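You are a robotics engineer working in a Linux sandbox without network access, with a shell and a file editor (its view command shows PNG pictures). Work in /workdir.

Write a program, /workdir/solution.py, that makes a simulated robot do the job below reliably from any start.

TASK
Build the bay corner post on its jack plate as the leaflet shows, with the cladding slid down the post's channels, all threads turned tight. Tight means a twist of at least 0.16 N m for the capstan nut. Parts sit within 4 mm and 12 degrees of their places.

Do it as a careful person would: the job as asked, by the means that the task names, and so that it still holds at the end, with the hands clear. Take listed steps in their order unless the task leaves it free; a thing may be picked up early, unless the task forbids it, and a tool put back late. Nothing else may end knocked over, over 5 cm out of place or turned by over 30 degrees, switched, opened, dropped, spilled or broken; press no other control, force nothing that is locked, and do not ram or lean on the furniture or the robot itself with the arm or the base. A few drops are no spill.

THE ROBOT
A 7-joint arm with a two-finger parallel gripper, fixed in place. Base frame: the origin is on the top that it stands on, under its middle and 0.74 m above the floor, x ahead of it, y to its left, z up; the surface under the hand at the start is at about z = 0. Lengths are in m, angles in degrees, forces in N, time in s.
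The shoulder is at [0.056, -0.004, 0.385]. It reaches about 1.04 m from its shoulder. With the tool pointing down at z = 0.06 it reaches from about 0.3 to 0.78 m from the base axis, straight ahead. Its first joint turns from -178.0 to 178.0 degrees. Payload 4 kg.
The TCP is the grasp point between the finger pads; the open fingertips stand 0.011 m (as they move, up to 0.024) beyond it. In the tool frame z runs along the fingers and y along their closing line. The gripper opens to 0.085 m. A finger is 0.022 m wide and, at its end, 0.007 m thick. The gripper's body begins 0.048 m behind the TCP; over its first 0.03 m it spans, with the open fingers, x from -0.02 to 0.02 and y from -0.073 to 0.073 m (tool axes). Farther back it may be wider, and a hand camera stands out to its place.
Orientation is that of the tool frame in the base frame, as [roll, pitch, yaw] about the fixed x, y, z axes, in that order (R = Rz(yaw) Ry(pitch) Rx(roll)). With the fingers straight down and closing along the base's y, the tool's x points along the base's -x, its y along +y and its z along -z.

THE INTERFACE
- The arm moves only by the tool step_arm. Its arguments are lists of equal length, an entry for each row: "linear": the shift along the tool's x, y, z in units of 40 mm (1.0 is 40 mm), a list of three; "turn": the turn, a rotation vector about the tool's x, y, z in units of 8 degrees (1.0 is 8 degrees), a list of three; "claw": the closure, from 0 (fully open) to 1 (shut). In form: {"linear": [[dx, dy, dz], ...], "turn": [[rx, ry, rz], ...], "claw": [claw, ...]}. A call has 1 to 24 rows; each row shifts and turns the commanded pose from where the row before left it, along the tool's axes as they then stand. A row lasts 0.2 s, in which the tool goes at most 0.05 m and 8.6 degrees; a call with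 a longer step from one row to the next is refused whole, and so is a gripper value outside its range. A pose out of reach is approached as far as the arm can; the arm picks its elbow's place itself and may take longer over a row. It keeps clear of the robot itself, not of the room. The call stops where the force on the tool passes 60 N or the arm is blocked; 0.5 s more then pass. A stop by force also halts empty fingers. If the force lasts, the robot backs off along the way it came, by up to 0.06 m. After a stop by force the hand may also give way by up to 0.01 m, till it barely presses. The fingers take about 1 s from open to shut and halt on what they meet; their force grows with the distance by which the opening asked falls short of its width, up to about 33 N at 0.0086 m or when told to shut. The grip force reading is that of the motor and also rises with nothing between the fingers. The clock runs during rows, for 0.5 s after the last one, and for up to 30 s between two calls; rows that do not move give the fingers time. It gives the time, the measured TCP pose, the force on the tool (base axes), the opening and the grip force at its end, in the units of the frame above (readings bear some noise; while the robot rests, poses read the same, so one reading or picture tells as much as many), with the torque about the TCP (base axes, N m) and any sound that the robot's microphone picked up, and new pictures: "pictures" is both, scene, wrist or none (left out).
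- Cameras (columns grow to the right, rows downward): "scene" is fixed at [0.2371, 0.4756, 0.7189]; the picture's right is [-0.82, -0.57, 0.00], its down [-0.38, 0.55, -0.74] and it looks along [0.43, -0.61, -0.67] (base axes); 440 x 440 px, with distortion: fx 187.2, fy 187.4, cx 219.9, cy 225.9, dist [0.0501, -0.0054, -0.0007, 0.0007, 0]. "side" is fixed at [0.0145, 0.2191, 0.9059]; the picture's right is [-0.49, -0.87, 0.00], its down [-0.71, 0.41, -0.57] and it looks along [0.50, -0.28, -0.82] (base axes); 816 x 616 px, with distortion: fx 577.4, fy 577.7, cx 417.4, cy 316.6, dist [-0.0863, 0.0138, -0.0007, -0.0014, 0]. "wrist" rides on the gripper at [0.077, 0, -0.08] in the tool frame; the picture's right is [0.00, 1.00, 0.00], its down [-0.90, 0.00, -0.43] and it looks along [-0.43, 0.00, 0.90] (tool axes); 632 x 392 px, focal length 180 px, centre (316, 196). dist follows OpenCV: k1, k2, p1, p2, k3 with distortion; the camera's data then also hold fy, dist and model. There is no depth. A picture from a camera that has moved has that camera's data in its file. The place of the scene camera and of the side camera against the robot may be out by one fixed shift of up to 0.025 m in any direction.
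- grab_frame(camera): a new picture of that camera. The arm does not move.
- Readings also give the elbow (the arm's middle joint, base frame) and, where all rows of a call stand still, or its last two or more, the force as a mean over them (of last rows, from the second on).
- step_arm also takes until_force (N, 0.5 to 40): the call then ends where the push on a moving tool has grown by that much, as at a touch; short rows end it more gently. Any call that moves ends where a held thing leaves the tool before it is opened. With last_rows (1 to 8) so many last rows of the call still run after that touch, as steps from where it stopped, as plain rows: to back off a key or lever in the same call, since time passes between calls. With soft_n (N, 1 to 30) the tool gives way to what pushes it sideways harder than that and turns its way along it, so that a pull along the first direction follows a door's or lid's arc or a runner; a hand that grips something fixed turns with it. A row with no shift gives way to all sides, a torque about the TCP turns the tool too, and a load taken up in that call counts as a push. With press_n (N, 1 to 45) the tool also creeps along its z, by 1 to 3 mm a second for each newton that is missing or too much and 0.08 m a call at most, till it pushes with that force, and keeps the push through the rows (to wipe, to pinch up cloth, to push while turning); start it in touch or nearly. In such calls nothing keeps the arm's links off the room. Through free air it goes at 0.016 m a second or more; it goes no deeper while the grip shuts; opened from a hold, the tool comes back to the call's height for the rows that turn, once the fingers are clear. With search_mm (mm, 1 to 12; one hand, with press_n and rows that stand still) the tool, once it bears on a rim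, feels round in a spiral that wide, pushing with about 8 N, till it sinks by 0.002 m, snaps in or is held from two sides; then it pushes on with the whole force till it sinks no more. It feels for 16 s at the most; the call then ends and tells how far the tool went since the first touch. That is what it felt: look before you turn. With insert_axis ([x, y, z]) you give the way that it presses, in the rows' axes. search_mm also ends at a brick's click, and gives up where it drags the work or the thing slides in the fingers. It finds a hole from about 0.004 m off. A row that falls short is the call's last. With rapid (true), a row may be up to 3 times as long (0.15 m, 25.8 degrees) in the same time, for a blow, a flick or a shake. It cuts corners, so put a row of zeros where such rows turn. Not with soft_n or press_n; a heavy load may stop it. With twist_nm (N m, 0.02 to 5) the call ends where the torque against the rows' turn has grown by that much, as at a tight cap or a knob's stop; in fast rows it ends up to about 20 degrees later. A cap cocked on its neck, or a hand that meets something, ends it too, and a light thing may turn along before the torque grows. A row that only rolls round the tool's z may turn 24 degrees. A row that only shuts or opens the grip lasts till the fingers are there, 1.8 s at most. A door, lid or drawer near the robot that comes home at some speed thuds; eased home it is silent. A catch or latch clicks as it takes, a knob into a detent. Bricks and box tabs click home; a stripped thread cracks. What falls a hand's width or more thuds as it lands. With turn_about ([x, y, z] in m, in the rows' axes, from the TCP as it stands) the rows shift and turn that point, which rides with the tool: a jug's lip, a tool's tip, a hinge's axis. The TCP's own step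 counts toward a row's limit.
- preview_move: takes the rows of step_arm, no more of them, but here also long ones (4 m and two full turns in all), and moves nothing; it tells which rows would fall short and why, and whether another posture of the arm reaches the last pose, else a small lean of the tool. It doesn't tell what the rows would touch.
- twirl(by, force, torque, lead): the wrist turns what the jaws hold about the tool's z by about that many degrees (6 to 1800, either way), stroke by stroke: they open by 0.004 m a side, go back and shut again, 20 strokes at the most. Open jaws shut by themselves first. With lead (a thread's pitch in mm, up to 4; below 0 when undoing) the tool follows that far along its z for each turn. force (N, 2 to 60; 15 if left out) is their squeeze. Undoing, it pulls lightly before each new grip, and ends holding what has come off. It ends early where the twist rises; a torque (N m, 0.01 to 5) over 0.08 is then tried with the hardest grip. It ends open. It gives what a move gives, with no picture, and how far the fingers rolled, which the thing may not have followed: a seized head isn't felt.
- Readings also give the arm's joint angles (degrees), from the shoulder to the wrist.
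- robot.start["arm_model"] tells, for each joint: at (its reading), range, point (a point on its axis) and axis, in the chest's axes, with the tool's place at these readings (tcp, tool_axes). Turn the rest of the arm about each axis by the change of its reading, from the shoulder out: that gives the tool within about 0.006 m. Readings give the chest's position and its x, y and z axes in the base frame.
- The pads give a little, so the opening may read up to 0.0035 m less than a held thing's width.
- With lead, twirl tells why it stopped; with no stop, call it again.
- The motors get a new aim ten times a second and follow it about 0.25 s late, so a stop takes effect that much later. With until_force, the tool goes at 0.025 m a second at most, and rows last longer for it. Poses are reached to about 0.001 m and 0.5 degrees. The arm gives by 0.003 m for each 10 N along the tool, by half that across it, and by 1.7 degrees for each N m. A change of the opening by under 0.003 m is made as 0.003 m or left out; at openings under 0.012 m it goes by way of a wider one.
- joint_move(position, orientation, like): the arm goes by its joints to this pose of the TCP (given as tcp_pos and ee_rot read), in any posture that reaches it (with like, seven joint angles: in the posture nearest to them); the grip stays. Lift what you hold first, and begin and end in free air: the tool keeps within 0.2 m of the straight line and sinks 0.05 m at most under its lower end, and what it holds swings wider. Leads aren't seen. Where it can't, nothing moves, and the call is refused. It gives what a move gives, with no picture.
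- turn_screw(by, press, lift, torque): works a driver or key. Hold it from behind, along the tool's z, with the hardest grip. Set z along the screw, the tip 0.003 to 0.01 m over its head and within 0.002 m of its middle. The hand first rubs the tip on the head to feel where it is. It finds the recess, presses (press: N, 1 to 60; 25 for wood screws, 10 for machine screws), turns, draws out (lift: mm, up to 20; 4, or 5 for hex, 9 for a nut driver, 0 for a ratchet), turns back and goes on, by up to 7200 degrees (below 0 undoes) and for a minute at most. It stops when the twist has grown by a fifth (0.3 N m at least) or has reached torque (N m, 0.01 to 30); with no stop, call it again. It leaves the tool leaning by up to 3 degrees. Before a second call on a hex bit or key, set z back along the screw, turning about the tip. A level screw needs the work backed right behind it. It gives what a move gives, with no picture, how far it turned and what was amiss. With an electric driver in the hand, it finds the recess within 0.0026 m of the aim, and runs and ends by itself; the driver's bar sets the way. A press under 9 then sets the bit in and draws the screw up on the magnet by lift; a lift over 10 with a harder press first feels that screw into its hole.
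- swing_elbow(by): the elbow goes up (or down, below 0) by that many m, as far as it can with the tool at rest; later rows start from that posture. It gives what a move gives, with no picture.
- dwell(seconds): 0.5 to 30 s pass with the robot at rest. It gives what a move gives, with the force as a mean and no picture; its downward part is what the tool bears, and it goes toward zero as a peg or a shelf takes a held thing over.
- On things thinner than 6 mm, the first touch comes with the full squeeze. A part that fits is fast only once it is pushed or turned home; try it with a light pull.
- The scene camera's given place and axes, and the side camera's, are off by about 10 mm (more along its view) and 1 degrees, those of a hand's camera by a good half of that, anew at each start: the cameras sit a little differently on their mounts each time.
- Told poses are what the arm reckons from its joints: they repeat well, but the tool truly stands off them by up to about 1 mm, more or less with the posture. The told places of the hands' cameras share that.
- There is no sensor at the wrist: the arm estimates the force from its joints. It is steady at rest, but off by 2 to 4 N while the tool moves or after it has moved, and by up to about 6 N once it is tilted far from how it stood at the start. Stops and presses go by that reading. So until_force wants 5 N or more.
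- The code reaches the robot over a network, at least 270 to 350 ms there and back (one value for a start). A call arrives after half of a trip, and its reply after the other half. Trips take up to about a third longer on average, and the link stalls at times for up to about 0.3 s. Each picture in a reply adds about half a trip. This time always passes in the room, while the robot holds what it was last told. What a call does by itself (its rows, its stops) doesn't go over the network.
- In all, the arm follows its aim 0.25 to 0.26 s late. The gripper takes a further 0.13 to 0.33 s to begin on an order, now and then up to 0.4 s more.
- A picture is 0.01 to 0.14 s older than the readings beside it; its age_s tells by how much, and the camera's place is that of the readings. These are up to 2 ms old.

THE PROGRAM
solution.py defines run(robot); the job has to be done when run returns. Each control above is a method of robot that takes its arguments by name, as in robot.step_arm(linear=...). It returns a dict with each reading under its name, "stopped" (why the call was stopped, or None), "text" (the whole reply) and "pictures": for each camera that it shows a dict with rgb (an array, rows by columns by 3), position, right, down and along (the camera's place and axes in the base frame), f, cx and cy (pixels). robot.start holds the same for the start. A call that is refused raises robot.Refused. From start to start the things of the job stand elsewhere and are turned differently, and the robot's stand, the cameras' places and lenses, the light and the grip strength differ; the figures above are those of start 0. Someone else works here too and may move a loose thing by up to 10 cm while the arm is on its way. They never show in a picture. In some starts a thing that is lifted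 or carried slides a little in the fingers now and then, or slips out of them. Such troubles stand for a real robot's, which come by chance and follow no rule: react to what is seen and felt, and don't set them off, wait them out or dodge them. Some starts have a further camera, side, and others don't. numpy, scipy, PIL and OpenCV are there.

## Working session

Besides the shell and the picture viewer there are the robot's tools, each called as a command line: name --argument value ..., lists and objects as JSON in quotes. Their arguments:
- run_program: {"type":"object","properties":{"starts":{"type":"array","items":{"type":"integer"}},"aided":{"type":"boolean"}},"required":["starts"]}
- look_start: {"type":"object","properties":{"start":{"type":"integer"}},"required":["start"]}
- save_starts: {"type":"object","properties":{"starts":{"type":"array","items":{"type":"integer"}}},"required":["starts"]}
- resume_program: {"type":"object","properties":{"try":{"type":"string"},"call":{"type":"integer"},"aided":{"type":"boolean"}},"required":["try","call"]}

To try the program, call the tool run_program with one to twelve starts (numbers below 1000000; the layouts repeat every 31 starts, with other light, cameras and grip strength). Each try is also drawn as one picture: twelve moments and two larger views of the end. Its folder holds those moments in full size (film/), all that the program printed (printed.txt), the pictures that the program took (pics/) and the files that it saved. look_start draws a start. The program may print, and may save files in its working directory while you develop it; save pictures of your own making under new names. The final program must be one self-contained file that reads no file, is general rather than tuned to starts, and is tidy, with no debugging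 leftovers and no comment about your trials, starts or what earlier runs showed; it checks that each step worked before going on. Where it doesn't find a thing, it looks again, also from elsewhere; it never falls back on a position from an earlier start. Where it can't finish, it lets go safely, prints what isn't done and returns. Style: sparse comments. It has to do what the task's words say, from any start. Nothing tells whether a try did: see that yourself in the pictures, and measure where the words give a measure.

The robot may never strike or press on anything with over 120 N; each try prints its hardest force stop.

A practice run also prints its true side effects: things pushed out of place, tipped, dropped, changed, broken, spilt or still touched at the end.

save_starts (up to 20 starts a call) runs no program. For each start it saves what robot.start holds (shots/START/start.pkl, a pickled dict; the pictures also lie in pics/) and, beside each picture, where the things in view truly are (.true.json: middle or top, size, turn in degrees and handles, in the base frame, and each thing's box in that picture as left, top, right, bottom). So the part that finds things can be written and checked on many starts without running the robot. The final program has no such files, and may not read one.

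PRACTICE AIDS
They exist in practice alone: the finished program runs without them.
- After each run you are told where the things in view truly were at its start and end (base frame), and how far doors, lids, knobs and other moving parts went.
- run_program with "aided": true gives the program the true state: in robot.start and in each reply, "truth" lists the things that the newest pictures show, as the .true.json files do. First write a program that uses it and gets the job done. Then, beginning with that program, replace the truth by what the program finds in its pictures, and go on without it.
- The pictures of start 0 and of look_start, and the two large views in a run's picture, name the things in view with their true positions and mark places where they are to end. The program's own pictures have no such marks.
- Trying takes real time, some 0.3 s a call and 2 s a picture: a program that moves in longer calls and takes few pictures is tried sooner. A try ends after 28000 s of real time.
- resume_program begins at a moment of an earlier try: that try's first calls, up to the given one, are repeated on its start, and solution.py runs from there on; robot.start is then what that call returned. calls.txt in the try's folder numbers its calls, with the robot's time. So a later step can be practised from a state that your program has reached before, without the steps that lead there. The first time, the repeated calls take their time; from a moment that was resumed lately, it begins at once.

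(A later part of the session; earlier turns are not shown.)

```bash
cd /workdir; cat src/d_eye.py src/e_finder.py
```

```text
# ---------------------------------------------------------------- camera

NOMINAL_MOUNT = frame([0.0768, 0.0, -0.0805], rot([0, -25.49, 0]) @ rot_z(90))


def sample(image, uv, how=cv2.INTER_LINEAR):
    uv = uv.astype(np.float32)
    return cv2.remap(image, uv[..., 0], uv[..., 1], how)


def gradients(image):
    return [cv2.Scharr(image, -1, dx, 1 - dx, scale=1 / 32) for dx in (1, 0)]


def edge_field(gx, gy, grain):
    """Cosine and sine of twice the gradient's direction, fading where it is weak."""
    xx, yy, xy = (np.einsum("ijk,ijk->ij", a, b) for a, b in ((gx, gx), (gy, gy), (gx, gy)))
    return np.dstack([xx - yy, 2 * xy]) / (xx + yy + (3 * grain + 1.5) ** 2)[..., None]


class View:
    """A wrist picture with the tool's pose and what the hand hides in it."""

    def __init__(self, picture, gap):
        self.packed = cv2.GaussianBlur(picture["rgb"].astype(np.uint16) * 256, (0, 0), 0.6)
        self.f, self.centre = picture["f"], np.array([picture["cx"], picture["cy"]]) - 0.5
        self.size = np.array(self.packed.shape[1::-1])
        axes = np.array([picture[k] for k in ("right", "down", "along")]).T
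        self.tool = frame(picture["position"], rot(rotvec(axes))) @ inv(NOMINAL_MOUNT)
        self.hand = hand_shape(round(gap / MM), False)
        self.grain = max(0.5, float(np.median(norm(self.slopes()[0][:self.size[1] // 2]))))
        self.mask = None, None

    def colours(self, uv):
        return np.float32(sample(self.packed, uv)) / 256

    @lru_cache(5)
    def slopes(self):
        return gradients(np.float32(self.packed) / 256)

    @lru_cache(5)
    def field(self):
        return edge_field(*self.slopes(), self.grain)

    def uncovered(self, camera, blocker):
        """1 where the picture doesn't show this shape or thing, from a camera with this pose in the same frame."""
        uv = np.dstack(np.meshgrid(*(np.arange(3.5, n, 8) for n in self.size)))
        rays = np.dstack([(uv - self.centre) / self.f, np.ones(uv.shape[:2])]).reshape(-1, 3)
        hidden = blocker.hides(apply(camera, rays), camera[:3, 3], 0.004).reshape(uv.shape[:2])
        return cv2.resize(np.float32(~hidden), tuple(self.size.tolist()))

    def clear(self, mount, uv):
        """1 where the picture shows the room, 0 on the hand and at the border."""
        if self.mask[0] is not mount:
            self.mask = mount, np.pad(np.uint8(255 * self.uncovered(mount, self.hand))[3:-3, 3:-3], 3)
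        return np.float32(sample(self.mask[1], uv)) / 255

    def pixels(self, points):
        return self.centre + self.f * points[..., :2] / np.maximum(points[..., 2:], 1e-3)

    def edges(self, uv, normal, reach):
        """Along each normal: the offset of the likeliest edge, its weight and its signed contrast."""
        offsets = np.arange(-reach - 0.5, reach + 0.51, 0.25)
        at = uv[:, None] + normal[:, None] * offsets[:, None]
        slope = sum(sample(g, at, cv2.INTER_CUBIC) * n[:, None, None] for g, n in zip(self.slopes(), normal.T))
        g = norm(slope)
        inner = g[:, 2:-2]
        peaks = (inner >= g[:, 1:-3]) & (inner > g[:, 3:-1])
        merit = peaks * np.sqrt(inner) * np.exp(-0.7 * (offsets[2:-2] / reach) ** 2)
        rows, k = np.arange(len(uv)), merit.argmax(1) + 2
        low, top, high = g[rows, k - 2], g[rows, k], g[rows, k + 2]
        offset = offsets[k] + np.clip(0.25 * (high - low) / np.maximum(2 * top - low - high, 1e-6), -0.25, 0.25)
        weight = (merit.max(1) > 0) * top**2 / (top**2 + (4 * self.grain + 2) ** 2)
        contrast = slope[rows, k].sum(1) / (self.colours(at[rows, k][None])[0].sum(1) + 10)
        return offset, weight, np.clip(3 * contrast, -1, 1)


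class Sight:
    """The edge points of a shape that one view can see."""

    def __init__(self, view, camera, shape, pose, others=()):
        self.view, self.shape = view, shape
        T = inv(camera) @ pose
        uv = view.pixels(apply(T, shape.points))
        along = view.pixels(apply(T, shape.points + shape.tangents * MM)) - uv
        keep = np.nonzero(np.all((uv > 4) & (uv < view.size - 5), axis=1) & (apply(T, shape.points)[:, 2] > 0.02)
                          & (norm(along) > 0.2 * view.f * MM / norm(apply(T, shape.middle))))[0]
        blockers = [(shape, pose, -0.0001), (view.hand, view.tool, 0.0015)]
        for blocker, where, grow in blockers + [(t.shape, t.pose, -0.0001) for t in others]:
            if len(keep):
                local = inv(where)
                keep = keep[~blocker.hides(apply(local @ pose, shape.points[keep]), apply(local, camera[:3, 3]), grow)]
        self.points, self.tangents = shape.points[keep], shape.tangents[keep]

    def __len__(self):
        return len(self.points)

    def project(self, T):
        uv = self.view.pixels(apply(T, self.points))
        along = self.view.pixels(apply(T, self.points + self.tangents * MM)) - uv
        return uv, along[:, ::-1] * [-1, 1] / (norm(along)[:, None] + 1e-9)

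    def match(self, T, reach):
        uv, self.normal = self.project(T)
        offset, self.weight, self.contrast = self.view.edges(uv, self.normal, reach)
        self.found = uv + self.normal * offset[:, None]

    def misses(self, T, bleed):
        """Pixels from the found edges; bright faces bleed a little over their outline."""
        return ((self.view.pixels(apply(T, self.points)) - self.found) * self.normal).sum(1) - bleed * self.contrast


def adjust(sights, place, sigma, reaches):
    """Robust least squares on edges. place(x) gives the shape's pose in each camera; x has the prior 0 +- sigma."""
    sigma = np.r_[sigma, 0.2]
    x = np.zeros(len(sigma))

    def misses(x):
        return np.concatenate([s.misses(T, x[-1] - 0.1) for s, T in zip(sights, place(x))])

    for reach in reaches:
        for s, T in zip(sights, place(x)):
            s.match(T, reach)
        weight = np.concatenate([s.weight for s in sights])
        r = misses(x)
        J = np.array([(misses(x + 0.01 * e) - r) / 0.01 for e in np.eye(len(x))]).T
        dx = np.zeros(len(x))
        for _ in range(5):
            w = weight / (1 + ((r + J @ dx) / (0.3 * reach)) ** 2) ** 2 / 0.5**2
            H = J.T @ (J * w[:, None]) + np.diag(sigma**-2.0)
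            dx = -np.linalg.solve(H, J.T @ (w * r) + x / sigma**2)
        x = x + dx
    return x, np.mean(weight * np.exp(-(misses(x) / 0.6) ** 2))


class Eye:
    def __init__(self):
        self.mount = NOMINAL_MOUNT

    def camera(self, view):
        return view.tool @ self.mount

    def sights(self, shape, pose, views, others):
        sights = [Sight(v, self.camera(v), shape, pose, others) for v in views]
        return [s for s in sights if len(s) >= 12]

    def fit(self, shape, pose, views, sigma, others=(), reaches=(3, 2, 1.5, 1.2, 1.2), pivot=None):
        """The pose that suits the views best, and the share of its edges that were found. sigma is in base axes."""
        sights = self.sights(shape, pose, views, others)
        if not sights:
            return pose, 0.0
        pivot = frame(apply(pose, shape.middle) if pivot is None else pivot)
        cameras = [inv(self.camera(s.view)) for s in sights]

        def moved(x):
            return pivot @ nudge(x) @ inv(pivot) @ pose

        x, quality = adjust(sights, lambda x: [c @ moved(x) for c in cameras], sigma, reaches)
        return moved(x), quality

    def search(self, shape, poses, views, span, step, others=(), axes=((1, 0, 0), (0, 1, 0))):
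        """Tries each pose on a grid of shifts; gives the best placing and its score."""
        ticks = np.arange(-round(span / step), round(span / step) + 1) * step
        shifts = np.array(list(itertools.product(ticks, ticks))) @ np.array(axes, float)
        best = (poses[0], -1.0)
        for pose in poses:
            total, count = np.zeros(len(shifts)), 0
            for s in self.sights(shape, pose, views, others):
                T = inv(self.camera(s.view))
                every = slice(None, None, 1 + len(s) // 160)
                normal = s.project(T @ pose)[1][every]
                points = apply(T @ pose, s.points[every]).astype(np.float32)
                field = sample(s.view.field(), s.view.pixels(points + np.float32(shifts @ T[:3, :3].T)[:, None]))
                total += field[..., 0] @ (normal[:, 0] ** 2 - normal[:, 1] ** 2) + field[..., 1] @ (2 * normal.prod(1))
                count += len(normal)
            if count and total.max() / (count + 20) > best[1]:
                best = (shifted(pose, shifts[total.argmax()]), total.max() / (count + 20))
        return best

    def calibrate(self, plate, views, span):
        """Finds how the camera sits on the hand, from views of the plate at several headings; False if it can't."""
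        heights = np.linspace(-0.5, 0.5, 9) * span
        fits, guesses = [], [raised(spun(plate.pose, turn), height) for turn in (-3, 0, 3) for height in heights]
        for view in views:
            pose, _ = self.search(plate.shape, guesses, [view], span, 0.002)
            fits.append(self.fit(plate.shape, pose, [view], [5, 5, 8, 1, 1, 3], reaches=(4, 3, 2, 1.5, 1.2)))
        least = max([0.3] + [0.65 * quality for _, quality in fits])
        seen = [(v, inv(self.camera(v)) @ pose) for v, (pose, quality) in zip(views, fits) if quality > least]
        if len(seen) < 5:
            return False

        # The unknowns: the mount (6), the plate's place and turn (3), and the arm's own error in each view (6).
        def place(x):
            pose, mount = plate.pose @ nudge([x[6], x[7], 0, 0, 0, x[8]]), self.mount @ nudge(x)
            return [inv(v.tool @ nudge(x[9 + 6 * i:]) @ mount) @ pose for i, (v, _) in enumerate(seen)]

        def corners(poses):
            return np.ravel([v.pixels(apply(T, plate.shape.corners[:8])) for (v, _), T in zip(seen, poses)])

        sigma = np.r_[8, 8, 12, 1, 1, 1, 20, 20, 5, np.tile([0.2, 0.2, 0.3, 0.03, 0.03, 0.03], len(seen))]
        x = np.zeros(len(sigma))
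        for _ in range(3):
            r = corners(place(x)) - corners([T for _, T in seen])
            J = np.array([(corners(place(x + 0.01 * e)) - corners(place(x))) / 0.01 for e in np.eye(len(x))]).T
            x -= np.linalg.solve(J.T @ J / 0.3**2 + np.diag(sigma**-2.0), J.T @ r / 0.3**2 + x / sigma**2)
        mount = self.mount @ nudge(x)
        sights = [Sight(v, v.tool @ mount, plate.shape, v.tool @ mount @ T) for v, T in seen]
        x[9:] = 0
        dx, quality = adjust(sights, lambda d: place(x + d[:-1]), sigma, (2, 1.5, 1.2, 1.2))
        x += dx[:-1]
        if quality > 0.45:
            self.mount = self.mount @ nudge(x)
            plate.pose = plate.pose @ nudge([x[6], x[7], 0, 0, 0, x[8]])
        return quality > 0.45


# ---------------------------------------------------------------- finding things

PROFILES = ("post", "cover", "adaptor")
# How far a part may tip when it falls over, and towards which heading in its own frame.
FALLS = {"foot": [(137, 0), (180, 0)], "post": [(90, 0), (90, 45)], "cover": [(90, 0), (90, 225), (90, 45)],
         "adaptor": [(90, 0), (90, 90), (90, 180)], "head": [(34, 0)]}
# Logarithms of red over green, blue over green and brightness, against the bench's: lowest and highest.
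COLOURS = {"foot": ((0.4, 3), (-1, 1), (-3, 3)), "head": ((-1, 0), (0.12, 2), (-3, 3)),
           "nut": ((0.1, 1), (-3, -0.1), (-3, 3)), "washer": ((-0.05, 0.2), (-0.03, 0.2), (-3, 0)),
           "cover": ((-0.05, 0.2), (-0.05, 0.2), (-3, -0.1)), "post": ((0.04, 0.28), (-0.16, 0.15), (-0.7, 3)),
           "adaptor": ((0.05, 0.28), (-0.16, 0.15), (-0.3, 3))}
# Heights of what a fallen part may have landed on: the bench or the plate, and other parts.
LOW, HIGH = (0, 0.008), (0.018, 0.03, 0.045)
# How freely a pose is fitted: the spread of its six coordinates, and the reach in pixels of each round.
FLAT = [3, 3, 0.3, 0.05, 0.05, 4], (2.5, 2, 1.5, 1.2, 1.2)
UPRIGHT = [2, 2, 2, 2, 2, 2], (2.5, 2, 1.5, 1.2, 1.2)
ASKEW = [4, 4, 4, 5, 5, 5], (5, 3, 2, 1.5, 1.2, 1.2)


def resting(shape, R):
    """A shape turned by R, with its middle over the origin and its lowest corner on the bench."""
    return frame([*-(R @ shape.middle)[:2], -(shape.corners @ R[2]).min()], R)


def rests(kind, lifts=()):
    """How a part stands; with lifts, also how it lies, on supports of these heights."""
    turns = [np.eye(3)] + [rot([0, tip, 0]) @ rot_z(-heading) for tip, heading in FALLS.get(kind, ()) if lifts]
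    return [raised(resting(SHAPES[kind], R), lift) for lift in lifts or (0,) for R in turns]


def either_end(kind, pose):
    """A part's pose, and for a profile that lies also the same with its ends exchanged."""
    if tilt(pose) < 45 or kind not in PROFILES:
        return [pose]
    return [pose, pose @ swung(frame(), [0, 0, 0.055], polar(180, 45 if kind == "cover" else 0))]


def same_way_up(part, pose):
    """Tells the ends of a newly found profile apart: one that topples lies with its top away from where it fell."""
    if part.pose is None:
        return pose
    axis = part.pose[:3, 2]
    towards = axis + axis[2] * (apply(pose, part.shape.middle) - part.middle) * [30, 30, 0]
    return max(either_end(part.kind, pose), key=lambda P: P[:3, 2] @ towards)


def head_way_up(eye, pose, views, others):
    """The head's flange looks the same from both sides; only its round knob and square spigot tell them apart."""
    ends, over = head_shape(flange=()), pose @ swung(frame(), [0, 0, 0.0205], [180, 0, 0])
    return max((pose, over), key=lambda P: eye.search(ends, [P], views, 0.002, 0.001, others)[1])


class Chart:
    """Edge directions on level planes over a patch of the bench, pooled over several views."""

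    def __init__(self, eye, views, origin, half_x, half_y, cell=0.002):
        self.eye, self.views, self.origin, self.cell = eye, views, origin, cell
        xs, ys = (np.arange(-half, half, cell) for half in (half_x, half_y))
        self.cells = np.dstack([*np.meshgrid(xs, ys), np.zeros((len(ys), len(xs)))]).astype(np.float32)
        self.layers = {}

    def layer(self, z):
        if z not in self.layers:
            total, weights = 0, 0.3
            for view in self.views:
                T = (inv(self.eye.camera(view)) @ raised(self.origin, z)).astype(np.float32)
                points = apply(T, self.cells)
                uv = view.pixels(points)
                weight = view.clear(self.eye.mount, uv) * np.minimum(1.5, 0.16 / (points**2).sum(2))
                total = total + edge_field(*gradients(view.colours(uv)), view.grain) * weight[..., None]
                weights = weights + weight[..., None]
            self.layers[z] = cv2.GaussianBlur((total / weights).astype(np.float32), (0, 0), 0.6)
        return self.layers[z]

    def score(self, shape, pose, top):
        points, tangents = apply(pose, shape.points[top]), shape.tangents[top] @ pose[:3, :3].T
        double = -(tangents[:, 0] + 1j * tangents[:, 1]) ** 2
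        reach = int(shape.radius / self.cell) + 2
        column, row = (np.round(points[:, :2] / self.cell).astype(int) + reach).T
        levels = np.round(points[:, 2] / 0.004)
        score = 0
        for level in np.unique(levels):
            kernel, here = np.zeros((2 * reach + 1,) * 2, complex), levels == level
            np.add.at(kernel, (row[here], column[here]), double[here])
            for channel, part in zip(cv2.split(self.layer(level * 0.004)), (kernel.real, kernel.imag)):
                score = score + cv2.filter2D(channel, -1, part, borderType=cv2.BORDER_CONSTANT)
        return score / len(points)

    def propose(self, kind, rest, count, taken=(), yaws=None):
        """The likeliest places for a part that rests in this way, away from the things in taken."""
        shape = SHAPES[kind]
        up = rest[2, :3]
        top = (np.abs(shape.tangents @ up) < 0.65) & ~shape.hides(shape.points + up * 0.0025, up * 9, 0.0005)
        period = PERIOD[kind] if tilt(rest) < 1 else 360
        poses = [frame(R=rot_z(yaw)) @ rest for yaw in yaws or range(0, max(period, 1), 5)]
        best, which = np.full(self.cells.shape[:2], -1.0), np.zeros(self.cells.shape[:2], int)
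        for i, pose in enumerate(poses):
            score = self.score(shape, pose, top)
            which[score > best] = i
            best = np.maximum(best, score)
        for thing in taken:
            T = inv(thing.pose) @ raised(self.origin, apply(rest, shape.middle)[2])
            box, xy = apply(inv(T), thing.shape.corners)[:, :2], self.cells[..., :2]
            near = np.all((xy > box.min(0) - 0.005) & (xy < box.max(0) + 0.005), axis=2)
            best[near] = np.where(thing.shape.distance(apply(T, self.cells[near])) < 0.003, -1, best[near])
        for _ in range(count):
            peak = np.unravel_index(best.argmax(), best.shape)
            yield best[peak], self.origin @ shifted(poses[which[peak]], self.cells[peak])
            best[norm(self.cells - self.cells[peak]) < 7 * self.cell] = -1


def tint(eye, thing, views, others):
    """A thing's colour against the bench's, as in COLOURS."""
    basis = np.array([[1, -1, 0], [0, -1, 1], [1 / 3] * 3]).T
    ring = np.array([polar(r, a) for r in (0.07, 0.1, 0.13) for a in range(0, 360, 15)]) + thing.middle * [1, 1, 0]

    def colours(view, points, blockers):
        camera = eye.camera(view)
        uv = view.pixels(apply(inv(camera), points))[None]
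        keep = view.clear(eye.mount, uv)[0] > 0.9
        for blocker in blockers:
            keep &= ~blocker.hides(points, camera[:3, 3])
        return np.log(view.colours(uv)[0][keep] + 8) @ basis

    core = apply(thing.pose, thing.shape.core)
    pairs = [(colours(v, core, others), colours(v, ring, others + [thing])) for v in views]
    tints = [np.median(own, 0) - np.median(bench, 0) for own, bench in pairs if min(len(own), len(bench)) >= 5]
    return np.median(tints, axis=0) if tints else np.zeros(3)


def best_views(eye, thing, views, others, count=4):
    """The views that show the thing largest and most completely."""
    def distance(view):
        return norm(eye.camera(view)[:3, 3] - thing.middle)

    def worth(view):
        return len(Sight(view, eye.camera(view), thing.shape, thing.pose, others)) / distance(view)

    return sorted(sorted(views, key=distance)[:2 * count], key=worth)[-count:]


def judge(eye, part, pose, views, others, freedom=FLAT, leeway=0.08):
    """Fits a part to the views. Gives how well its edges and its colour agree, up to 1, and the pose."""
    thing = Thing(part.kind, pose)
    views = best_views(eye, thing, views, others)
    thing.pose, quality = eye.fit(thing.shape, pose, views, freedom[0], others, freedom[1])
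    score = eye.search(thing.shape, [thing.pose], views, 0, 1, others)[1]
    colour, (low, high) = tint(eye, thing, views, others), np.transpose(COLOURS[part.kind])
    if tilt(pose) > 60:
        low[2] = max(low[2], part.dimmest_lying)
    off = np.maximum(0, np.maximum(low - colour, colour - high)) / [1, 1, 4] / leeway
    return (quality + score) / 2 * np.exp(-off @ off) - 0.05 * (freedom is ASKEW), thing.pose


def leanings(eye, shape, guess, views, others):
    """The likeliest poses near a guess, for a part that may lean on something."""
    def best(poses, count):
        heights = [(P, lift - apply(P, shape.corners)[:, 2].min()) for P in poses for lift in (0, 0.006, 0.012)]
        found = ranked(eye.search(shape, [raised(P, h)], views, 0.016, 0.002, others)[::-1] for P, h in heights)
        return [pose for _, pose in found[:count]]

    def tipped(pose, axis, angles):
        return [swung(pose, apply(pose, shape.middle), axis * angle) for angle in angles]

    lying, slopes = abs(guess[2, 2]) < 0.5, (0, -4, 4, -8, 8, -13, 13, -18, 18, -24, 24)
    axis = guess[:3, 2 if lying else 1]
    rolled = best(tipped(guess, axis, range(0, 360, 6) if lying else slopes), 3)
    return best([P for pose in rolled for P in tipped(pose, np.cross(UP, axis), slopes)], 3)


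def stripes(eye, view, others):
    """How much edge, not of these things, runs in each of 60 directions about each block of 4 x 4 pixels."""
    field, free = view.field(), view.clear(eye.mount, np.dstack(np.meshgrid(*map(np.arange, view.size)))) > 0.7
    for thing in others:
        free &= view.uncovered(eye.camera(view), thing) > 0.7
    way = np.round(np.degrees(np.arctan2(field[..., 1], field[..., 0])) / 6 + 30).astype(int) % 60
    counts = np.zeros((*((view.size[::-1] + 3) // 4), 60), np.float32)
    np.add.at(counts, (*(np.indices(way.shape) // 4), way), free * norm(field) ** 2)
    return np.sqrt(gaussian_filter(counts, (2.5, 2.5, 0.8), mode=("constant", "constant", "wrap")))


def rods(chart, others, count):
    """The likeliest middles and axes for a profile at any slant: its long edges all run one way."""
    spots = apply(chart.origin, chart.cells[::6, ::6].reshape(-1, 3))
    axes = np.array([polar(np.sqrt(1 - z * z), 137.508 * i, z) for i, z in enumerate(np.linspace(0, 1, 1500))])
    heights = 0.055 * axes[:, 2] + 0.025 * norm(axes[:, :2])
    scores = np.zeros((len(axes), len(spots)), np.float32)
    for view in chart.views:
        T, counts = inv(chart.eye.camera(view)), stripes(chart.eye, view, others)
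        for axis, height, score in zip(axes, heights, scores):
            points, run = apply(T, spots + UP * height + np.outer([-0.03, 0.03], axis)[:, None]), T[:3, :3] @ axis
            run = run[:2] * points[..., 2:] - points[..., :2] * run[2]
            way = np.round(np.degrees(np.arctan2(run[..., 1], run[..., 0])) / 3).astype(int) % 60
            column, row = np.moveaxis(np.clip(view.pixels(points), 0, view.size - 1).astype(int) // 4, -1, 0)
            score += counts[row, column, way].sum(0)
    for _ in range(count):
        i, k = np.unravel_index(scores.argmax(), scores.shape)
        yield spots[k] + UP * heights[i], axes[i]
        scores[np.ix_(np.abs(axes @ axes[i]) > 0.85, norm(spots - spots[k]) < 0.07)] = 0


def slants(kind, chart, others, count):
    """The likeliest poses for a profile that has one end on the bench and leans on something."""
    shape = SHAPES[kind]
    for middle, axis in rods(chart, others, count):
        slant = frame(middle, rot_z(bearing(axis)) @ rot([0, np.degrees(np.arccos(axis[2])), 0]))
        poses = [spun(slant, roll) @ frame(-shape.middle) for roll in range(0, PERIOD[kind], 6)]
        views = best_views(chart.eye, Thing(kind, poses[0]), chart.views, others)
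        poses = [raised(P, lift - apply(P, shape.corners)[:, 2].min()) for P in poses for lift in LOW]
        yield chart.eye.search(shape, poses, views, 0.042, 0.003, others)[0]


def ranked(pairs):
    return sorted(pairs, key=lambda pair: -pair[0])
```

```bash
cd /workdir; cat src/f_mover.py src/g_survey.py
```

```text
# ---------------------------------------------------------------- moving among things

class Mover:
    OVERHEAD = 0.14

    def __init__(self, robot):
        self.robot, self.arm, self.eye = robot, Arm(robot), Eye()
        self.kin = self.arm.kin
        self.fixed, self.loose, self.built = [Thing("stand", frame())], [], []
        self.bench, self.overhead = None, 0.34
        self.held, self.grip, self.width, self.came_from = None, None, 0.0, None
        self.tool_offsets = []

    def others(self, *skip):
        return [t for t in self.fixed + self.loose + self.built if t is not self.held and t not in skip]

    def bodies(self, T, gap=None):
        hand = hand_shape(round((self.arm.gap if gap is None else gap) / MM))
        return [(hand, T)] + ([(self.held.shape, T @ self.grip)] if self.held else [])

    def lowest(self, T):
        return min(apply(pose, shape.corners)[:, 2].min() for shape, pose in self.bodies(T))

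    def room(self, T, gap=None, skip=(), q=None):
        """How far the hand, its load and the forearm stay from everything else."""
        things, bodies = self.others(*skip), self.bodies(T, gap)
        room = min(t.distance(*body) for t in things for body in bodies)
        if q is not None:
            elbow, wrist = self.kin.forward(q)[1][[3, 5]]
            limb = np.r_[np.linspace(elbow, wrist, 8), np.linspace(wrist, apply(T, [0, 0, -0.22]), 3)]
            room = min([room, limb[:, 2].min() - 0.075, self.from_walls(limb) - 0.075]
                       + [t.shape.distance(apply(inv(t.pose), limb)).min() - 0.075 for t in things[1:]])
        return min(room, self.from_walls(apply(T, bodies[0][0].corners)))

    def from_walls(self, points):
        if self.bench is None:
            return np.inf
        x, y, _ = apply(inv(self.bench), points).T
        return min(x.min() + 0.63, 0.44 - y.max())

    def ladder(self, T, height):
        """Poses from T upwards till the lowest point has this height, or as far as the arm reaches by drawing in."""
        rise = max(0.0, height - self.lowest(T))
        out = T[:3, 3] - self.kin.HAND * T[:3, 2] - self.kin.shoulder
        inward = polar(0.01 if norm(out) < 0.45 else -0.01, bearing(out))
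        poses, steps = [T], 0
        for h in np.linspace(0, rise, 1 + int(np.ceil(rise / 0.02 - 0.05)))[1:]:
            while self.kin.solve(shifted(T, UP * h + inward * steps)) is None:
                steps += 1
                if steps > 150 * h:
                    return poses
            poses.append(shifted(T, UP * h + inward * steps))
        return poses

    def sweep(self, q0, q1):
        return np.linspace(q0, q1, 2 + int(np.max(np.abs(q1 - q0) * [3, 3, 2, 3, 1, 1.5, 0.6]) / 12))

    def lead_out(self, T, height, aside):
        """The ladder from T, and in a tight spot also a level step into the open."""
        def room(P):
            q = self.kin.solve(P)
            return -1.0 if q is None else self.room(P, q=q)

        poses = self.ladder(T, height)
        if aside and room(poses[-1]) < 0.03:
            poses.append(max([poses[-1]] + [shifted(poses[-1], polar(aside, a)) for a in range(0, 360, 30)], key=room))
        return poses

    def route(self, T):
        """The way up, the joint angles to swing through, and the way down to T."""
        arm, heights = self.arm, self.overhead + np.arange(0.005, 0.3, 0.03)
        for arch, aside, height in itertools.product((0, 20, 40), (0, 0.05), heights):
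            up, down = self.lead_out(arm.aim, height, aside), self.lead_out(T, height, aside)
            start = arm.joints if apart(up[0], up[-1])[0] < 0.03 else self.kin.solve(up[-1])
            end = self.kin.solve(down[-1])
            if end is None:
                break
            stops = [q - [0, np.clip(q[1], 0, arch), 0, arch / 2, 0, 0, 0] for q in (start, end) if arch] + [end]
            floor = min(self.overhead, self.lowest(up[-1]), self.lowest(down[-1])) - 0.01
            path = ((self.kin.forward(q)[0], q) for leg in zip([start] + stops, stops) for q in self.sweep(*leg)[1:])
            if all(self.lowest(P) > floor and self.room(P, q=q) > 0.015 for P, q in path):
                return up, stops, down[::-1]
        raise Blocked("there is no free way for the arm")

    def travel(self, T):
        """Goes to T over everything that stands on the bench."""
        up, stops, down = self.route(T)
        self.go(*up[1:])
        hops = [self.arm.joints]
        for stop in stops:
            count = np.max(np.abs(stop - hops[-1]) / [65, 65, 65, 65, 110, 55, 360])
            hops += list(np.linspace(hops[-1], stop, 2 + int(count))[1:])
        for before, q in zip(hops, hops[1:]):
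            self.hop(before, q, down[0] if q is hops[-1] else self.kin.forward(q)[0])
        if apart(self.arm.pose, down[0])[0] > 0.01:
            raise Blocked("the arm did not get there")
        self.go(*down[1:])

    def hop(self, before, q, T):
        """From one posture to the next, whose pose is T. A load goes by rows, which are gentler than a swing."""
        arm = self.arm
        if self.held or not arm.swing(T, q):
            arm.through([self.kin.forward(k)[0] for k in self.sweep(before, q)[1:-1]] + [T])
            self.check_move(touch=True)
            if "force" not in (arm.stopped or "") and np.abs(arm.joints - q).max() > 15:
                arm.swing(T, q)
        self.check_move()

    def go(self, *poses, step=0.03):
        if poses:
            self.arm.through(poses, step)
            self.check_move()

    def check_move(self, touch=False):
        arm, part = self.arm, self.held
        if part:
            part.pose = arm.pose @ self.grip
            if "left the tool" in (arm.stopped or "") or arm.gap < self.width - 0.006:
                self.held = None
                raise Lost(part, "slipped out of the fingers")
        if arm.stopped and not touch:
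            raise Blocked("the arm was stopped: " + arm.stopped)

    def lower(self, T, force, step=0.006):
        """Goes straight to T unless it touches something on the way; False if it did."""
        self.arm.through([T], step, until_force=force)
        self.check_move(touch=True)
        return not self.arm.stopped

    def descend(self, T, height):
        """Goes down the ladder over T, keeping above this height; False if it touched something."""
        way = [P for P in self.ladder(T, self.lowest(self.arm.aim)) if self.lowest(P) > height]
        self.arm.through(way[::-1], until_force=15)
        self.check_move(touch=True)
        return not self.arm.stopped

    def rise(self):
        self.go(*self.ladder(self.arm.aim, self.overhead + 0.005)[1:])

    def picture(self):
        view = View(self.robot.grab_frame(camera="wrist")["pictures"]["wrist"], self.arm.gap)
        self.tool_offsets.append((inv(view.tool) @ self.arm.pose)[:3, 3])
        return view

    def tool_in(self, view):
        """The tool's pose as the arm reckons it; the view's own is off by the camera's seat on the hand."""
        return view.tool @ frame(np.median(self.tool_offsets, axis=0))

    def look_at(self, point, heading, distance, aside=0.0, leans=(12, 0, 24, -12, 36, -24, 48, -36, 60)):
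        """A list with one view of the point, clear of the fingers; empty if the arm can't get one."""
        ray = rot([0, aside, 0]) @ [0, -0.2, 1]
        for lean, turn in itertools.product(leans, (0, 20, -20)):
            T = hand_pose([0, 0, 0], heading + turn, lean)
            T = shifted(T, point - apply(T @ NOMINAL_MOUNT, ray / norm(ray) * distance))
            T = raised(T, max(0.0, self.overhead + 0.005 - self.lowest(T)))
            q = self.kin.solve(T)
            if q is not None and abs(q[2]) < 15 and self.room(T, q=q) > 0.04:
                try:
                    self.route(T)
                except Blocked:
                    continue
                self.travel(T)
                return [self.picture()]
        return []


# ---------------------------------------------------------------- surveying the bench

class Surveyor(Mover):
    SURE, LIKELY, FAINT = 0.5, 0.38, 0.22
    # Until the camera is calibrated, things may seem this much higher or lower than they are.
    DEPTHS = (-0.024, -0.012, 0, 0.012, 0.024)

    def survey(self, parts):
        self.arm.open_to(0.085)
        self.rise()
        views = self.find_plate()
        self.find_leaflet(views)
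        self.overhead = self.OVERHEAD
        views += self.calibrate()
        self.find_leaflet(views)
        self.seek_all(sorted(parts, key=lambda p: list(COLOURS).index(p.kind)), views)
        # Lying rib up, an adaptor has the edges of one leg of the cover; only its lighter colour tells them apart.
        cover = next(part for part in parts if part.kind == "cover")
        others = self.others(cover)
        shade = tint(self.eye, cover, best_views(self.eye, cover, views, others), others)[2]
        for part in parts:
            if part.kind == "adaptor":
                part.dimmest_lying = shade + 0.55

    def find_plate(self):
        for azimuth in (15, -35, 60, -80):
            centre = polar(0.44, azimuth)
            views = (self.look_at(centre, azimuth - 90, 0.52) + self.look_at(centre, azimuth, 0.52)
                     + self.look_at(polar(0.74, azimuth), azimuth, 0.58, leans=(40, 50)))
            charts = (Chart(self.eye, [v], frame(centre + UP * h), 0.42, 0.46) for v in views for h in self.DEPTHS[::2])
            found = ranked(next(chart.propose("plate", *rests("plate"), 1)) for chart in charts)
            if found and found[0][0] > 0.35:
                self.plate = Thing("plate", raised(found[0][1], -found[0][1][2, 3]))
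                self.fixed.append(self.plate)
                return views
        raise Trouble("the jack plate was not found")

    def find_leaflet(self, views):
        """The leaflet stands behind the plate, and so tells which way round the post is built."""
        shape, centre = SHAPES["leaflet"], self.plate.pose[:3, 3]
        for turn in (90, -90, 180, None):
            found = []
            for side in range(0, 360, 90):
                bench = spun(self.plate.pose, side)
                chart = Chart(self.eye, views, bench @ frame([0, 0.33, 0]), 0.42, 0.2, 0.005)
                pose = next(chart.propose("leaflet", *rests("leaflet"), 1, yaws=range(-20, 21, 2)))[1]
                poses = [raised(pose, h) for h in self.DEPTHS]
                fits = ranked(self.eye.search(shape, poses, [view], 0.048, 0.004)[::-1] for view in views)
                found.append((np.mean([score for score, _ in fits[:(len(fits) + 1) // 2]]), bench, fits[0][1]))
            best, second = ranked(found)[:2]
            if best[0] > max(0.55, second[0] + 0.1):
                self.bench = self.plate.pose = best[1]
                pose = raised(best[2], -best[2][2, 3])
                pose = self.eye.fit(shape, pose, views, [8, 8, 0.5, 0.1, 0.1, 2], reaches=(5, 3, 2, 1.5))[0]
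                self.fixed[2:] = [Thing("leaflet", pose)]
                return
            if turn is not None:
                views += self.look_at(centre, bearing(centre) + turn, 0.55)
        raise Trouble("the leaflet was not found")

    def calibrate(self):
        centre, views = self.plate.pose[:3, 3], []
        for shift in (0, 30, -30):
            for turn, aside in ((-140, 25), (-70, -25), (0, 0), (70, 25), (140, -25)):
                views += self.look_at(centre, bearing(centre) + turn + shift, 0.26, aside)
            if self.eye.calibrate(self.plate, views, 0.06) and self.eye.calibrate(self.plate, views, 0.006):
                return views
        raise Trouble("the camera could not be calibrated")

    def scan(self, y, across=0):
        views = []
        for x in np.linspace(-0.38, 0.38, 5):
            point = apply(self.bench, [x, y, 0])
            heading = bearing(self.bench[:3, 0]) + across
            views += self.look_at(point, bearing(point) + wrap(heading - bearing(point), 180), 0.42)
        return views

    def look_round(self, point, distance):
        point = point * [1, 1, 0] + UP * 0.03
        return [view for turn, aside in ((-60, 20), (0, 0), (60, -20), (120, 20))
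                for view in self.look_at(point, bearing(point) + turn, distance, aside)]

    def plausible(self, part, found):
        """Of these finds, best first, those that do not reach into the walls or anything else."""
        def clashes(pose, other):
            buried = other.shape.distance(apply(inv(other.pose) @ pose, part.shape.core)) < -0.002
            return buried.mean() > 0.3 or other.distance(part.shape, pose) < -0.007

        return ranked((merit, pose) for merit, pose in found if self.from_walls(apply(pose, part.shape.corners)) > 0
                      and not any(clashes(pose, other) for other in self.others(part)))

    def candidates(self, part, chart, lifts, count):
        others = self.others()
        found = [judge(self.eye, part, pose, chart.views, others) for rest in rests(part.kind, lifts)
                 for _, pose in chart.propose(part.kind, rest, count, others)]
        if lifts == HIGH and part.kind in PROFILES:
            found += [judge(self.eye, part, pose, chart.views, others, ASKEW)
                      for pose in slants(part.kind, chart, others, 2 * count)]
        return ranked(found)

    def inspect(self, part, guess):
        """The best match for a part near this guess, however it lies, from close views."""
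        point = apply(guess, part.shape.middle)
        views, others, found = self.look_round(point, 0.24), self.others(), []
        if views:
            chart = Chart(self.eye, views, frame(point * [1, 1, 0]), 0.11, 0.11)
            found = self.candidates(part, chart, LOW, 2)
            if found[0][0] < 0.7 or not self.plausible(part, found[:1]):
                guesses = [P for _, pose in found[:3] for P in leanings(self.eye, part.shape, pose, views, others)]
                guesses += [pose for _, pose in found[:3] + self.candidates(part, chart, HIGH, 1)[:3]]
                found += [judge(self.eye, part, P, views, others, ASKEW) for P in guesses]
        merit, pose = (self.plausible(part, found) + [(0.0, guess)])[0]
        if part.kind == "head":
            pose = head_way_up(self.eye, pose, views, others)
        return merit * (1 if len(views) > 1 else 0.75), pose

    def seek(self, part, chart, lifts):
        """Looks for a part on the chart, and makes sure of doubtful finds from close by."""
        best, tried = (self.LIKELY, None), []
        for merit, pose in self.candidates(part, chart, lifts, 2 if lifts else 6):
            point = apply(pose, part.shape.middle)
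            if merit < self.FAINT or len(tried) == 2 or best[0] > self.SURE + 0.1 * bool(lifts):
                break
            if all(norm(point - p) > 0.05 for p in tried):
                tried.append(point)
                best = ranked([best, self.inspect(part, pose) if lifts or merit < self.SURE else (merit, pose)])[0]
        if best[1] is not None:
            part.pose = same_way_up(part, best[1])
            self.loose.append(part)
        return best[1] is not None

    def seek_all(self, parts, views, lifts=()):
        for y, across, lifts in ((0.02, 0, lifts), (0.14, 90, lifts), (-0.2, 0, LOW), (0.05, 90, HIGH)):
            views += self.scan(y, across)
            chart = Chart(self.eye, views, self.bench @ frame([0, -0.02, 0]), 0.64, 0.42)
            parts = [part for part in parts if not self.seek(part, chart, lifts)]
            if not parts:
                return
        raise Trouble("not found: " + ", ".join(part.kind for part in parts))

    def confirm(self, part, views, span=0.006):
        """Updates a part's place from the views; False if they show that it isn't there."""
        def match(span, step, turns):
            poses = [swung(part.pose, part.middle, UP * turn) for turn in (turns if PERIOD[part.kind] else (0,))]
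            guess = self.eye.search(part.shape, poses, views, span, step, others)[0]
            return judge(self.eye, part, guess, views, others, leeway=0.2)

        others = self.others(part)
        views = best_views(self.eye, part, views, others)
        if sum(map(len, self.eye.sights(part.shape, part.pose, views, others))) < 30:
            return True
        merit, pose = match(span, 0.001, (0, -4, 4))
        rivals = self.plausible(part, [match(0.04, 0.002, range(-20, 21, 4))]) if merit < self.SURE else []
        if merit < 0.3 or any(rival > merit + 0.12 for rival, _ in rivals):
            return False
        part.pose = pose
        return True

    def in_plain_sight(self, part, view):
        camera = self.eye.camera(view)
        points = apply(part.pose, part.shape.core)
        clear = view.clear(self.eye.mount, view.pixels(apply(inv(camera), points))[None])[0] > 0.9
        for other in self.others(part) + [self.held] * bool(self.held):
            clear &= ~other.hides(points, camera[:3, 3])
        return clear.mean() > 0.95 and norm(camera[:3, 3] - part.middle) < 0.36

    def strays(self, views, *skip):
        """The loose parts that these views should show, but don't."""
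        seen = [(p, [v for v in views if self.in_plain_sight(p, v)]) for p in self.loose if p not in (self.held, *skip)]
        return [part for part, showing in seen if showing and not self.confirm(part, showing)]

    def refind(self, part, views):
        """Finds a part that was moved or has fallen, and any others that went with it."""
        self.loose.remove(part)
        strays, missing = self.strays(views), []
        self.loose = [p for p in self.loose if p not in strays]
        for lost in sorted([part] + strays, key=lambda p: p.kind != "adaptor"):
            near = views if lost is part else self.look_round(lost.middle, 0.33)
            chart = Chart(self.eye, near, frame(lost.middle * [1, 1, 0]), 0.27, 0.27)
            if not (near and (self.seek(lost, chart, LOW) or self.seek(lost, chart, HIGH))):
                missing.append(lost)
        if missing:
            self.seek_all(missing, views, LOW)
```

```bash
cd /workdir; cat src/h_planner.py
```

```text
# ---------------------------------------------------------------- choosing grasps

# The pose is the tool's in the part's frame; the last stretch of the way in, slide, runs along the fingers.
Grasp = namedtuple("Grasp", "pose width lean seats slide", defaults=(0, False, 0.0))
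Push = namedtuple("Push", "pose gap stroke on_top")

# In mm: the height of the grasp, how far up the pads it lies, and the lowest place for the fingertips.
GRIP_HEIGHTS = {"nut": (9, 6, 3), "washer": (4.5, 3, 1.5), "foot": (15, 8, 7), "head": (32, 7, 25),
                "post": (95, 16, 0), "cover": (97, 14, 0), "adaptor": (97, 14, 0)}
# x, y, heading, width, and how far the pads may reach past (x, y) along the heading.
PINCHES = {"nut": [(0, 0, h, 44, 99) for h in range(0, 180, 15)],
           "washer": [(0, 0, h, 36, 99) for h in range(0, 180, 15)],
           "head": [(0, 0, h, 33.6, 99) for h in range(0, 180, 15)],
           "foot": [(0, 0, 0, 33, 99), (0, 0, 90, 33, 99), (0, 0, 45, 46.7, 99), (0, 0, 135, 46.7, 99)],
           "post": [(0, 0, 0, 54, 99), (0, 0, 90, 54, 99), (0, 0, 45, 56.5, 99), (0, 0, 135, 56.5, 99)],
           "cover": [(27.5, 5.25, 180, 64.5, 13.5), (5.25, 27.5, 270, 64.5, 13.5),
                     (32.5, -20, 90, 10, 9.5), (-20, 32.5, 0, 10, 9.5)],
           "adaptor": [(37, 0, 180, 54, 8), (35.25, 20, 270, 15.5, 9.5), (35.25, -20, 90, 15.5, 9.5)]}
# In mm: the height at which a part meets what it goes onto, and that at which it comes to rest.
SEAT_HEIGHTS = {"nut": (59, 26), "washer": (59, 32), "foot": (59, 40), "post": (70, 45), "cover": (155, 45),
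                "adaptor": (155, 45), "head": (155, 137)}
FLANGES = {"foot": 2.5, "head": 20.5}


def pad_outline(width):
    reach = finger_reach(width)
    return np.array([[x, 0, reach - d] for d in np.arange(0, 0.04, 0.002) for x in (-0.011, 0.011)])


def pinch_pose(kind, pinch, lean, deeper):
    """The tool's pose in a part's frame."""
    x, y, heading, width, bound = pinch
    height, depth, floor = GRIP_HEIGHTS[kind]
    spot, outline = np.array([x, y, height - deeper]) * MM, pad_outline(width * MM)
    corner = -0.009 * np.clip(lean / 45, -1, 1) if floor else 0
    T = hand_pose([0, 0, 0], heading, lean)
    T = shifted(T, spot - apply(T, [corner, 0, outline[0, 2] - depth * MM]))
    T = raised(T, max(0, floor * MM - apply(T, outline)[:, 2].min()))
    pad = apply(T, outline)
    past = (pad[pad[:, 2] < 0.112] - spot) @ polar(1, heading)
    return T if lean < -30 else shifted(T, -polar(max(0, past.max() - bound * MM), heading))


def pinch_grasps(kind, leans, depths):
    """The pinches that leave the hand clear of the part; those marked with seats also do for putting it in place."""
    part = Thing(kind, frame())
    for pinch, lean, deeper, turn in itertools.product(PINCHES[kind], leans, depths, (0, 180)):
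        T, width = spun(pinch_pose(kind, pinch, lean, deeper), turn), pinch[3]
        if deeper and abs(lean) < 30:
            continue
        if min(part.distance(hand_shape(round(width) + gap), T) for gap in (3, 16)) > 0.0005:
            by_corners = kind in ("foot", "post") and pinch[2] % 90 != 0
            seats = (abs(lean) <= (0 if kind == "nut" else 30) and not deeper and width > 20
                     and not (turn and PERIOD[kind] == 360) and not by_corners)
            yield Grasp(T, width * MM, abs(lean) - deeper / 2 + 25 * by_corners, seats)


@lru_cache(None)
def grasps(kind):
    """The grasps by which a part can be stood upright."""
    if kind in PROFILES:
        return [*pinch_grasps(kind, range(-70, 71, 10), (0, 22)), *(end_grasps() + leg_grasps()) * (kind == "cover")]
    return [*pinch_grasps(kind, range(-50, 51, 10), (0,)), *(flange_grasps(kind) if kind in FLANGES else [])]


@lru_cache(None)
def side_grasps(kind):
    """For a profile that lies: grasps from its side, which only do for laying it elsewhere."""
    return list(pinch_grasps(kind, (-120, -105, -90, 90, 105, 120), (0, 20, 40))) if kind in PROFILES else []


def end_grasps():
    """For the cover with its ridge up: the pads' corners take a leg's wall at the open end."""
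    found = []
    for (spot, heading), lean, turn in itertools.product((([32.5, 18, 102.5], 270), ([18, 32.5, 102.5], 180)),
                                                         (45, 52), (0, 180)):
        T = hand_pose([0, 0, 0], heading, lean)
        T = shifted(T, np.multiply(spot, MM) - apply(T, [-0.011, 0, finger_reach(0.01)]))
        found.append(Grasp(spun(T, turn), 0.01, 120, False, 0.03))
    return found


def leg_grasps():
    """For the cover with its ridge down: a leg's wall, from its free edge."""
    choices = itertools.product(PINCHES["cover"][2:], (60, 70), (0, 22), (0, 180))
    return [Grasp(spun(pinch_pose("cover", pinch, lean, deeper), turn), 0.01, 130 - deeper / 2, False, 0.03)
            for pinch, lean, deeper, turn in choices]


def flange_grasps(kind):
    """For a part that lies upside down: across its flange, from the underside."""
    found = []
    for heading, turn in itertools.product(range(0, 360, 90), (0, 180)):
        T = hand_pose([0, 0, 0], heading, 135)
        T = shifted(T, UP * FLANGES[kind] * MM - apply(T, [0, 0, finger_reach(0.08) - 0.006]))
        found.append(Grasp(spun(T, turn), 0.08))
    return found


def bite(shape, grasp):
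    """The area in square mm over which the worse of the two pads bears on a part."""
    x, d = np.mgrid[-10:11:2, 1:38:2].reshape(2, -1) * MM
    pads = [np.c_[x, np.full_like(x, side * (grasp.width / 2 - MM)), finger_reach(grasp.width) - d] for side in (1, -1)]
    return 4 * min(np.sum(shape.distance(apply(grasp.pose, pad)) < 0.0005) for pad in pads)


class Planner(Surveyor):
    def __init__(self, robot):
        super().__init__(robot)
        self.missed, self.occupied, self.blocks = [], [], 0

    def base(self, part):
        kind = {"nut": "plate", "washer": "plate", "foot": "plate", "post": "foot"}.get(part.kind, "post")
        return next(t for t in self.fixed + self.built if t.kind == kind)

    def seat(self, part, turn):
        """Where a part comes to rest, at this turn against the bench."""
        base, yaw = self.base(part).pose, bearing(self.bench[:3, 0])
        yaw += wrap(bearing(base[:3, 0]) - yaw, 90) + turn
        return frame([*base[:2, 3], SEAT_HEIGHTS[part.kind][1] * MM], rot_z(yaw))

    def turns(self, part):
        if part.kind == "adaptor":
            taken = [bearing((inv(self.bench) @ t.pose)[:3, 0]) for t in self.built if t.kind == "adaptor"]
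            return [turn for turn in (0, 90) if all(abs(turn - other) > 45 for other in taken)]
        return [180] if part.kind == "cover" else range(0, 360, PERIOD[part.kind] or 30)

    def strain(self, T):
        """How awkward a pose is for the arm; infinite out of reach."""
        q = self.kin.solve(T)
        if q is None:
            return np.inf
        return abs(q[2]) / 20 + max(0, 35 - q[3], q[3] - 130) / 10 + max(0, abs(q[4]) / 45 - 2) + abs(q[6]) / 180

    def way_in(self, T, gap, close, skip=(), slide=0.0):
        """The least room on the way down to T; negative if the hand would brush one of the close things."""
        poses = [T] * bool(slide) + self.ladder(backed(T, slide), self.overhead + 0.005)
        hand = hand_shape(round(gap / MM))
        if self.lowest(poses[-1]) < self.overhead or any(t.distance(hand, P) < 0 for t in close for P in poses):
            return -1.0
        return min(self.room(raised(P, 0.003), gap, [*close, *skip], None if i else self.kin.solve(P))
                   for i, P in enumerate(poses))

    def reaches(self, part, choices):
        """Of these grasps, those that the arm can reach, easiest first: cost, the part's pose and the grasp."""
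        found = []
        for pose, grasp in itertools.product(either_end(part.kind, part.pose), choices):
            T = pose @ grasp.pose
            if T[2, 2] > -0.3 or abs(T[2, 1]) > (0.8 if grasp.slide else 0.45):
                continue
            hands = [hand_shape(round(grasp.width / MM) + play) for play in (0, 16)]
            lack = max(0, 0.0015 - min(apply(T, hand.corners)[:, 2].min() for hand in hands))
            upward = UP - T[2, 1] * T[:3, 1]
            T = shifted(T, upward / upward[2] * lack)
            grasp = grasp._replace(pose=inv(pose) @ T)
            misses = sum(np.all(np.less(apart(T, before), (0.02, 25))) for before in self.missed)
            cost = (grasp.lean + 180 - tilt(T)) / 16 + self.strain(T) + 3 * misses + 8 * (pose is not part.pose)
            if np.isfinite(cost) and bite(part.shape, grasp) > (150 if lack > 0.003 else 30):
                found.append((cost, pose, grasp))
        return sorted(found, key=lambda option: option[0])

    def best_pick(self, part, choices, play, onward):
        """The cheapest free grasp for which onward(part, grasp) gives a cost and a goal."""
        on_stack = norm((part.pose - self.plate.pose)[:2, 3]) < 0.01 and tilt(part.pose) < 20
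        best, close = (np.inf, None), [part] + self.built * bool(on_stack)
        for cost, pose, grasp in self.reaches(part, choices):
            if cost > best[0]:
                break
            room = self.way_in(pose @ grasp.pose, grasp.width + play, close, slide=grasp.slide)
            if room > play / 4:
                extra, goal = onward(part, grasp)
                cost += extra + max(0, 0.015 - room) * 200
                if cost < best[0]:
                    best = (cost, (pose, grasp, play, goal))
        return best[1]

    def best_seat(self, part, grasp):
        gap, stroke = grasp.width + 0.01, np.subtract(*SEAT_HEIGHTS[part.kind]) * MM + 0.03
        seats = {turn: self.seat(part, turn) @ grasp.pose for turn in self.turns(part)}
        for cost, turn in sorted((max(self.strain(T), self.strain(raised(T, stroke))), t) for t, T in seats.items()):
            if np.isfinite(cost) and self.way_in(seats[turn], gap, self.built, [part, self.plate]) > 0.005:
                return cost, turn
        return np.inf, None

    def free_spots(self, part):
        """Places on the bench within easy reach and with room around them, best first."""
        spots = np.array([polar(r, a, 0.003) for r in (0.38, 0.45, 0.52, 0.59) for a in range(-70, 71, 7)])
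        x, y, _ = apply(inv(self.bench), spots).T
        room = np.min([t.shape.distance(apply(inv(t.pose), spots)) for t in self.others(part)]
                      + [norm(spots - spot) - 0.05 for spot in self.occupied], axis=0)
        worth = np.minimum(room, 0.12) - 0.03 * norm(spots - part.middle) - 0.1 * np.abs(norm(spots) - 0.48)
        good = (room > 0.06) & (np.abs(x) < 0.5) & (y > -0.26) & (y < 0.12) & (np.hypot(x, y) > 0.17)
        return [spots[i] * [1, 1, 0] for i in np.argsort(-worth) if good[i]][:4]

    def best_place(self, part, grasp, attitude):
        """Where to set a part down in this attitude, so that it can be taken again."""
        again = [g for g in grasps(part.kind) if g.seats and g.lean == 0][:4]
        for spot in self.free_spots(part):
            places = [frame(spot, rot_z(yaw)) for yaw in range(0, 360, 20)]
            poses = [P @ resting(part.shape, attitude) for P in places]
            costs = [self.strain(P @ grasp.pose) + min(self.strain(place @ g.pose) for g in again)
                     for P, place in zip(poses, places)]
            for i in np.argsort(costs)[:6]:
                T, stood = poses[i] @ grasp.pose, Thing(part.kind, poses[i])
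                if (np.isfinite(costs[i]) and self.way_in(T, grasp.width + 0.008, [stood], [part]) > 0.016
                        and apply(T, hand_shape(round(grasp.width / MM) + 16).corners)[:, 2].min() > 0.0005):
                    return costs[i], poses[i]
        return np.inf, None

    def best_stand(self, part, grasp):
        """Where to stand a part; held from below, it is set on edge to fall upright."""
        return self.best_place(part, grasp, rot(polar(max(0, 108 - tilt(grasp.pose)), bearing(grasp.pose[:3, 2]) + 90)))

    def best_lay(self, part, grasp):
        """Where to lay a profile, with the side up by which it is held."""
        return self.best_place(part, grasp, rot([0, 90, 0]) @ rot_z(-bearing(grasp.pose[:3, 2])))

    def plan_seating(self, part):
        return self.best_pick(part, [g for g in grasps(part.kind) if g.seats], 0.016, self.best_seat)

    def plan_shifting(self, part):
        return (self.best_pick(part, grasps(part.kind), 0.016, self.best_stand)
                or self.best_pick(part, grasps(part.kind), 0.008, self.best_stand)
                or self.best_pick(part, side_grasps(part.kind), 0.01, self.best_lay))

    def pushers(self, part):
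        """Free places for the fingertips just beside a part: cost, and the push with a stroke of unit length."""
        lying, top = abs(part.pose[2, 2]) < 0.7, part.corners[:, 2].max()
        for side, lean, turn in itertools.product(range(0, 360, 30), (0, 25, -25, 45, 60), (0, 180)):
            heading = bearing(part.pose[:3, 2 if lying else 0]) + side
            gap = 0.05 if lying and side % 180 else 0.016
            hand, T = hand_shape(round(gap / MM)), spun(hand_pose(part.middle, heading, lean), turn)
            T = raised(T, np.clip((top - 0.025) * (lean > 30), 0.003, 0.03) - apply(T, hand.corners)[:, 2].min())
            meets = part.distance(hand, T) < 0
            while part.distance(hand, T) < 0.006:
                T = shifted(T, polar(0.002, heading))
            if meets and np.isfinite(self.strain(T)) and self.way_in(T, gap, [part]) > 0.004:
                yield (abs(lean) + 3 * abs(wrap(side, 90))) / 2000, Push(T, gap, polar(-1, heading), False)

    def draggers(self, part):
        """The same just over a part, to draw it in when it is too far off to get behind."""
        hand, heading = hand_shape(16), bearing(part.middle - self.kin.shoulder)
        for lean, turn in itertools.product((45, 57, 68), (0, 180)):
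            T = spun(hand_pose(part.middle, heading, lean), turn) @ frame([0, 0, -finger_reach(0.016)])
            while part.distance(hand, T) < 0.004:
                T = raised(T, 0.001)
            if np.isfinite(self.strain(T)) and self.way_in(T, 0.016, [part]) > 0.004:
                yield 0.1 + lean / 2000, Push(T, 0.016, polar(-1, heading), True)

    def pushes(self, part):
        """Free pushes, each with how good the part's new place is."""
        def room(by):
            return min(t.distance(part.shape, shifted(part.pose, by)) for t in self.others(part))

        least = min(room(UP * 0.001), 0.012) - 0.003
        for (cost, push), skew in itertools.product([*self.pushers(part), *self.draggers(part)], (0, 25, -25)):
            for step in range(1, 10):
                stroke = rot_z(skew) @ push.stroke * 0.02 * step
                T, place = shifted(push.pose, stroke), part.middle + stroke
                q, (x, y, _) = self.kin.solve(T), apply(inv(self.bench), place)
                if q is None or room(stroke) < least or self.room(T, push.gap, [part], q) < 0.004:
                    break
                if step % 3 == 0 and abs(x) < 0.5 and y > -0.26:
                    worth = min(room(stroke), 0.1) - 0.5 * abs(norm(place[:2]) - 0.53) - 0.1 * norm(stroke)
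                    yield worth - cost - abs(skew) / 1000, push._replace(stroke=stroke)

    def plan_pushing(self, part):
        """A push after which the part can be gripped, or failing that the one to the best place."""
        pose, pushes, tried = part.pose, [push for _, push in ranked(self.pushes(part))], []
        for push in pushes:
            if len(tried) < 20 and all(norm(push.stroke - stroke) > 0.03 for stroke in tried):
                tried.append(push.stroke)
                part.pose = shifted(pose, push.stroke)
                works = self.plan_shifting(part)
                part.pose = pose
                if works:
                    return push
        return pushes[0] if pushes else None

    def in_the_way(self, part):
        """Loose parts on the plate, or where the hand sweeps as it turns the nut."""
        seat, hand = self.seat(part, 0), hand_shape(70)
        sweep = [(part.shape, seat)]
        if part.kind == "nut":
            sweep += [(hand, raised(spun(seat, a), -0.012) @ pinch_pose("nut", PINCHES["nut"][0], 0, 0))
                      for a in range(0, 360, 15)]
        return [t for t in self.loose if t is not part and min(t.distance(*body) for body in sweep) < 0.005]
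```

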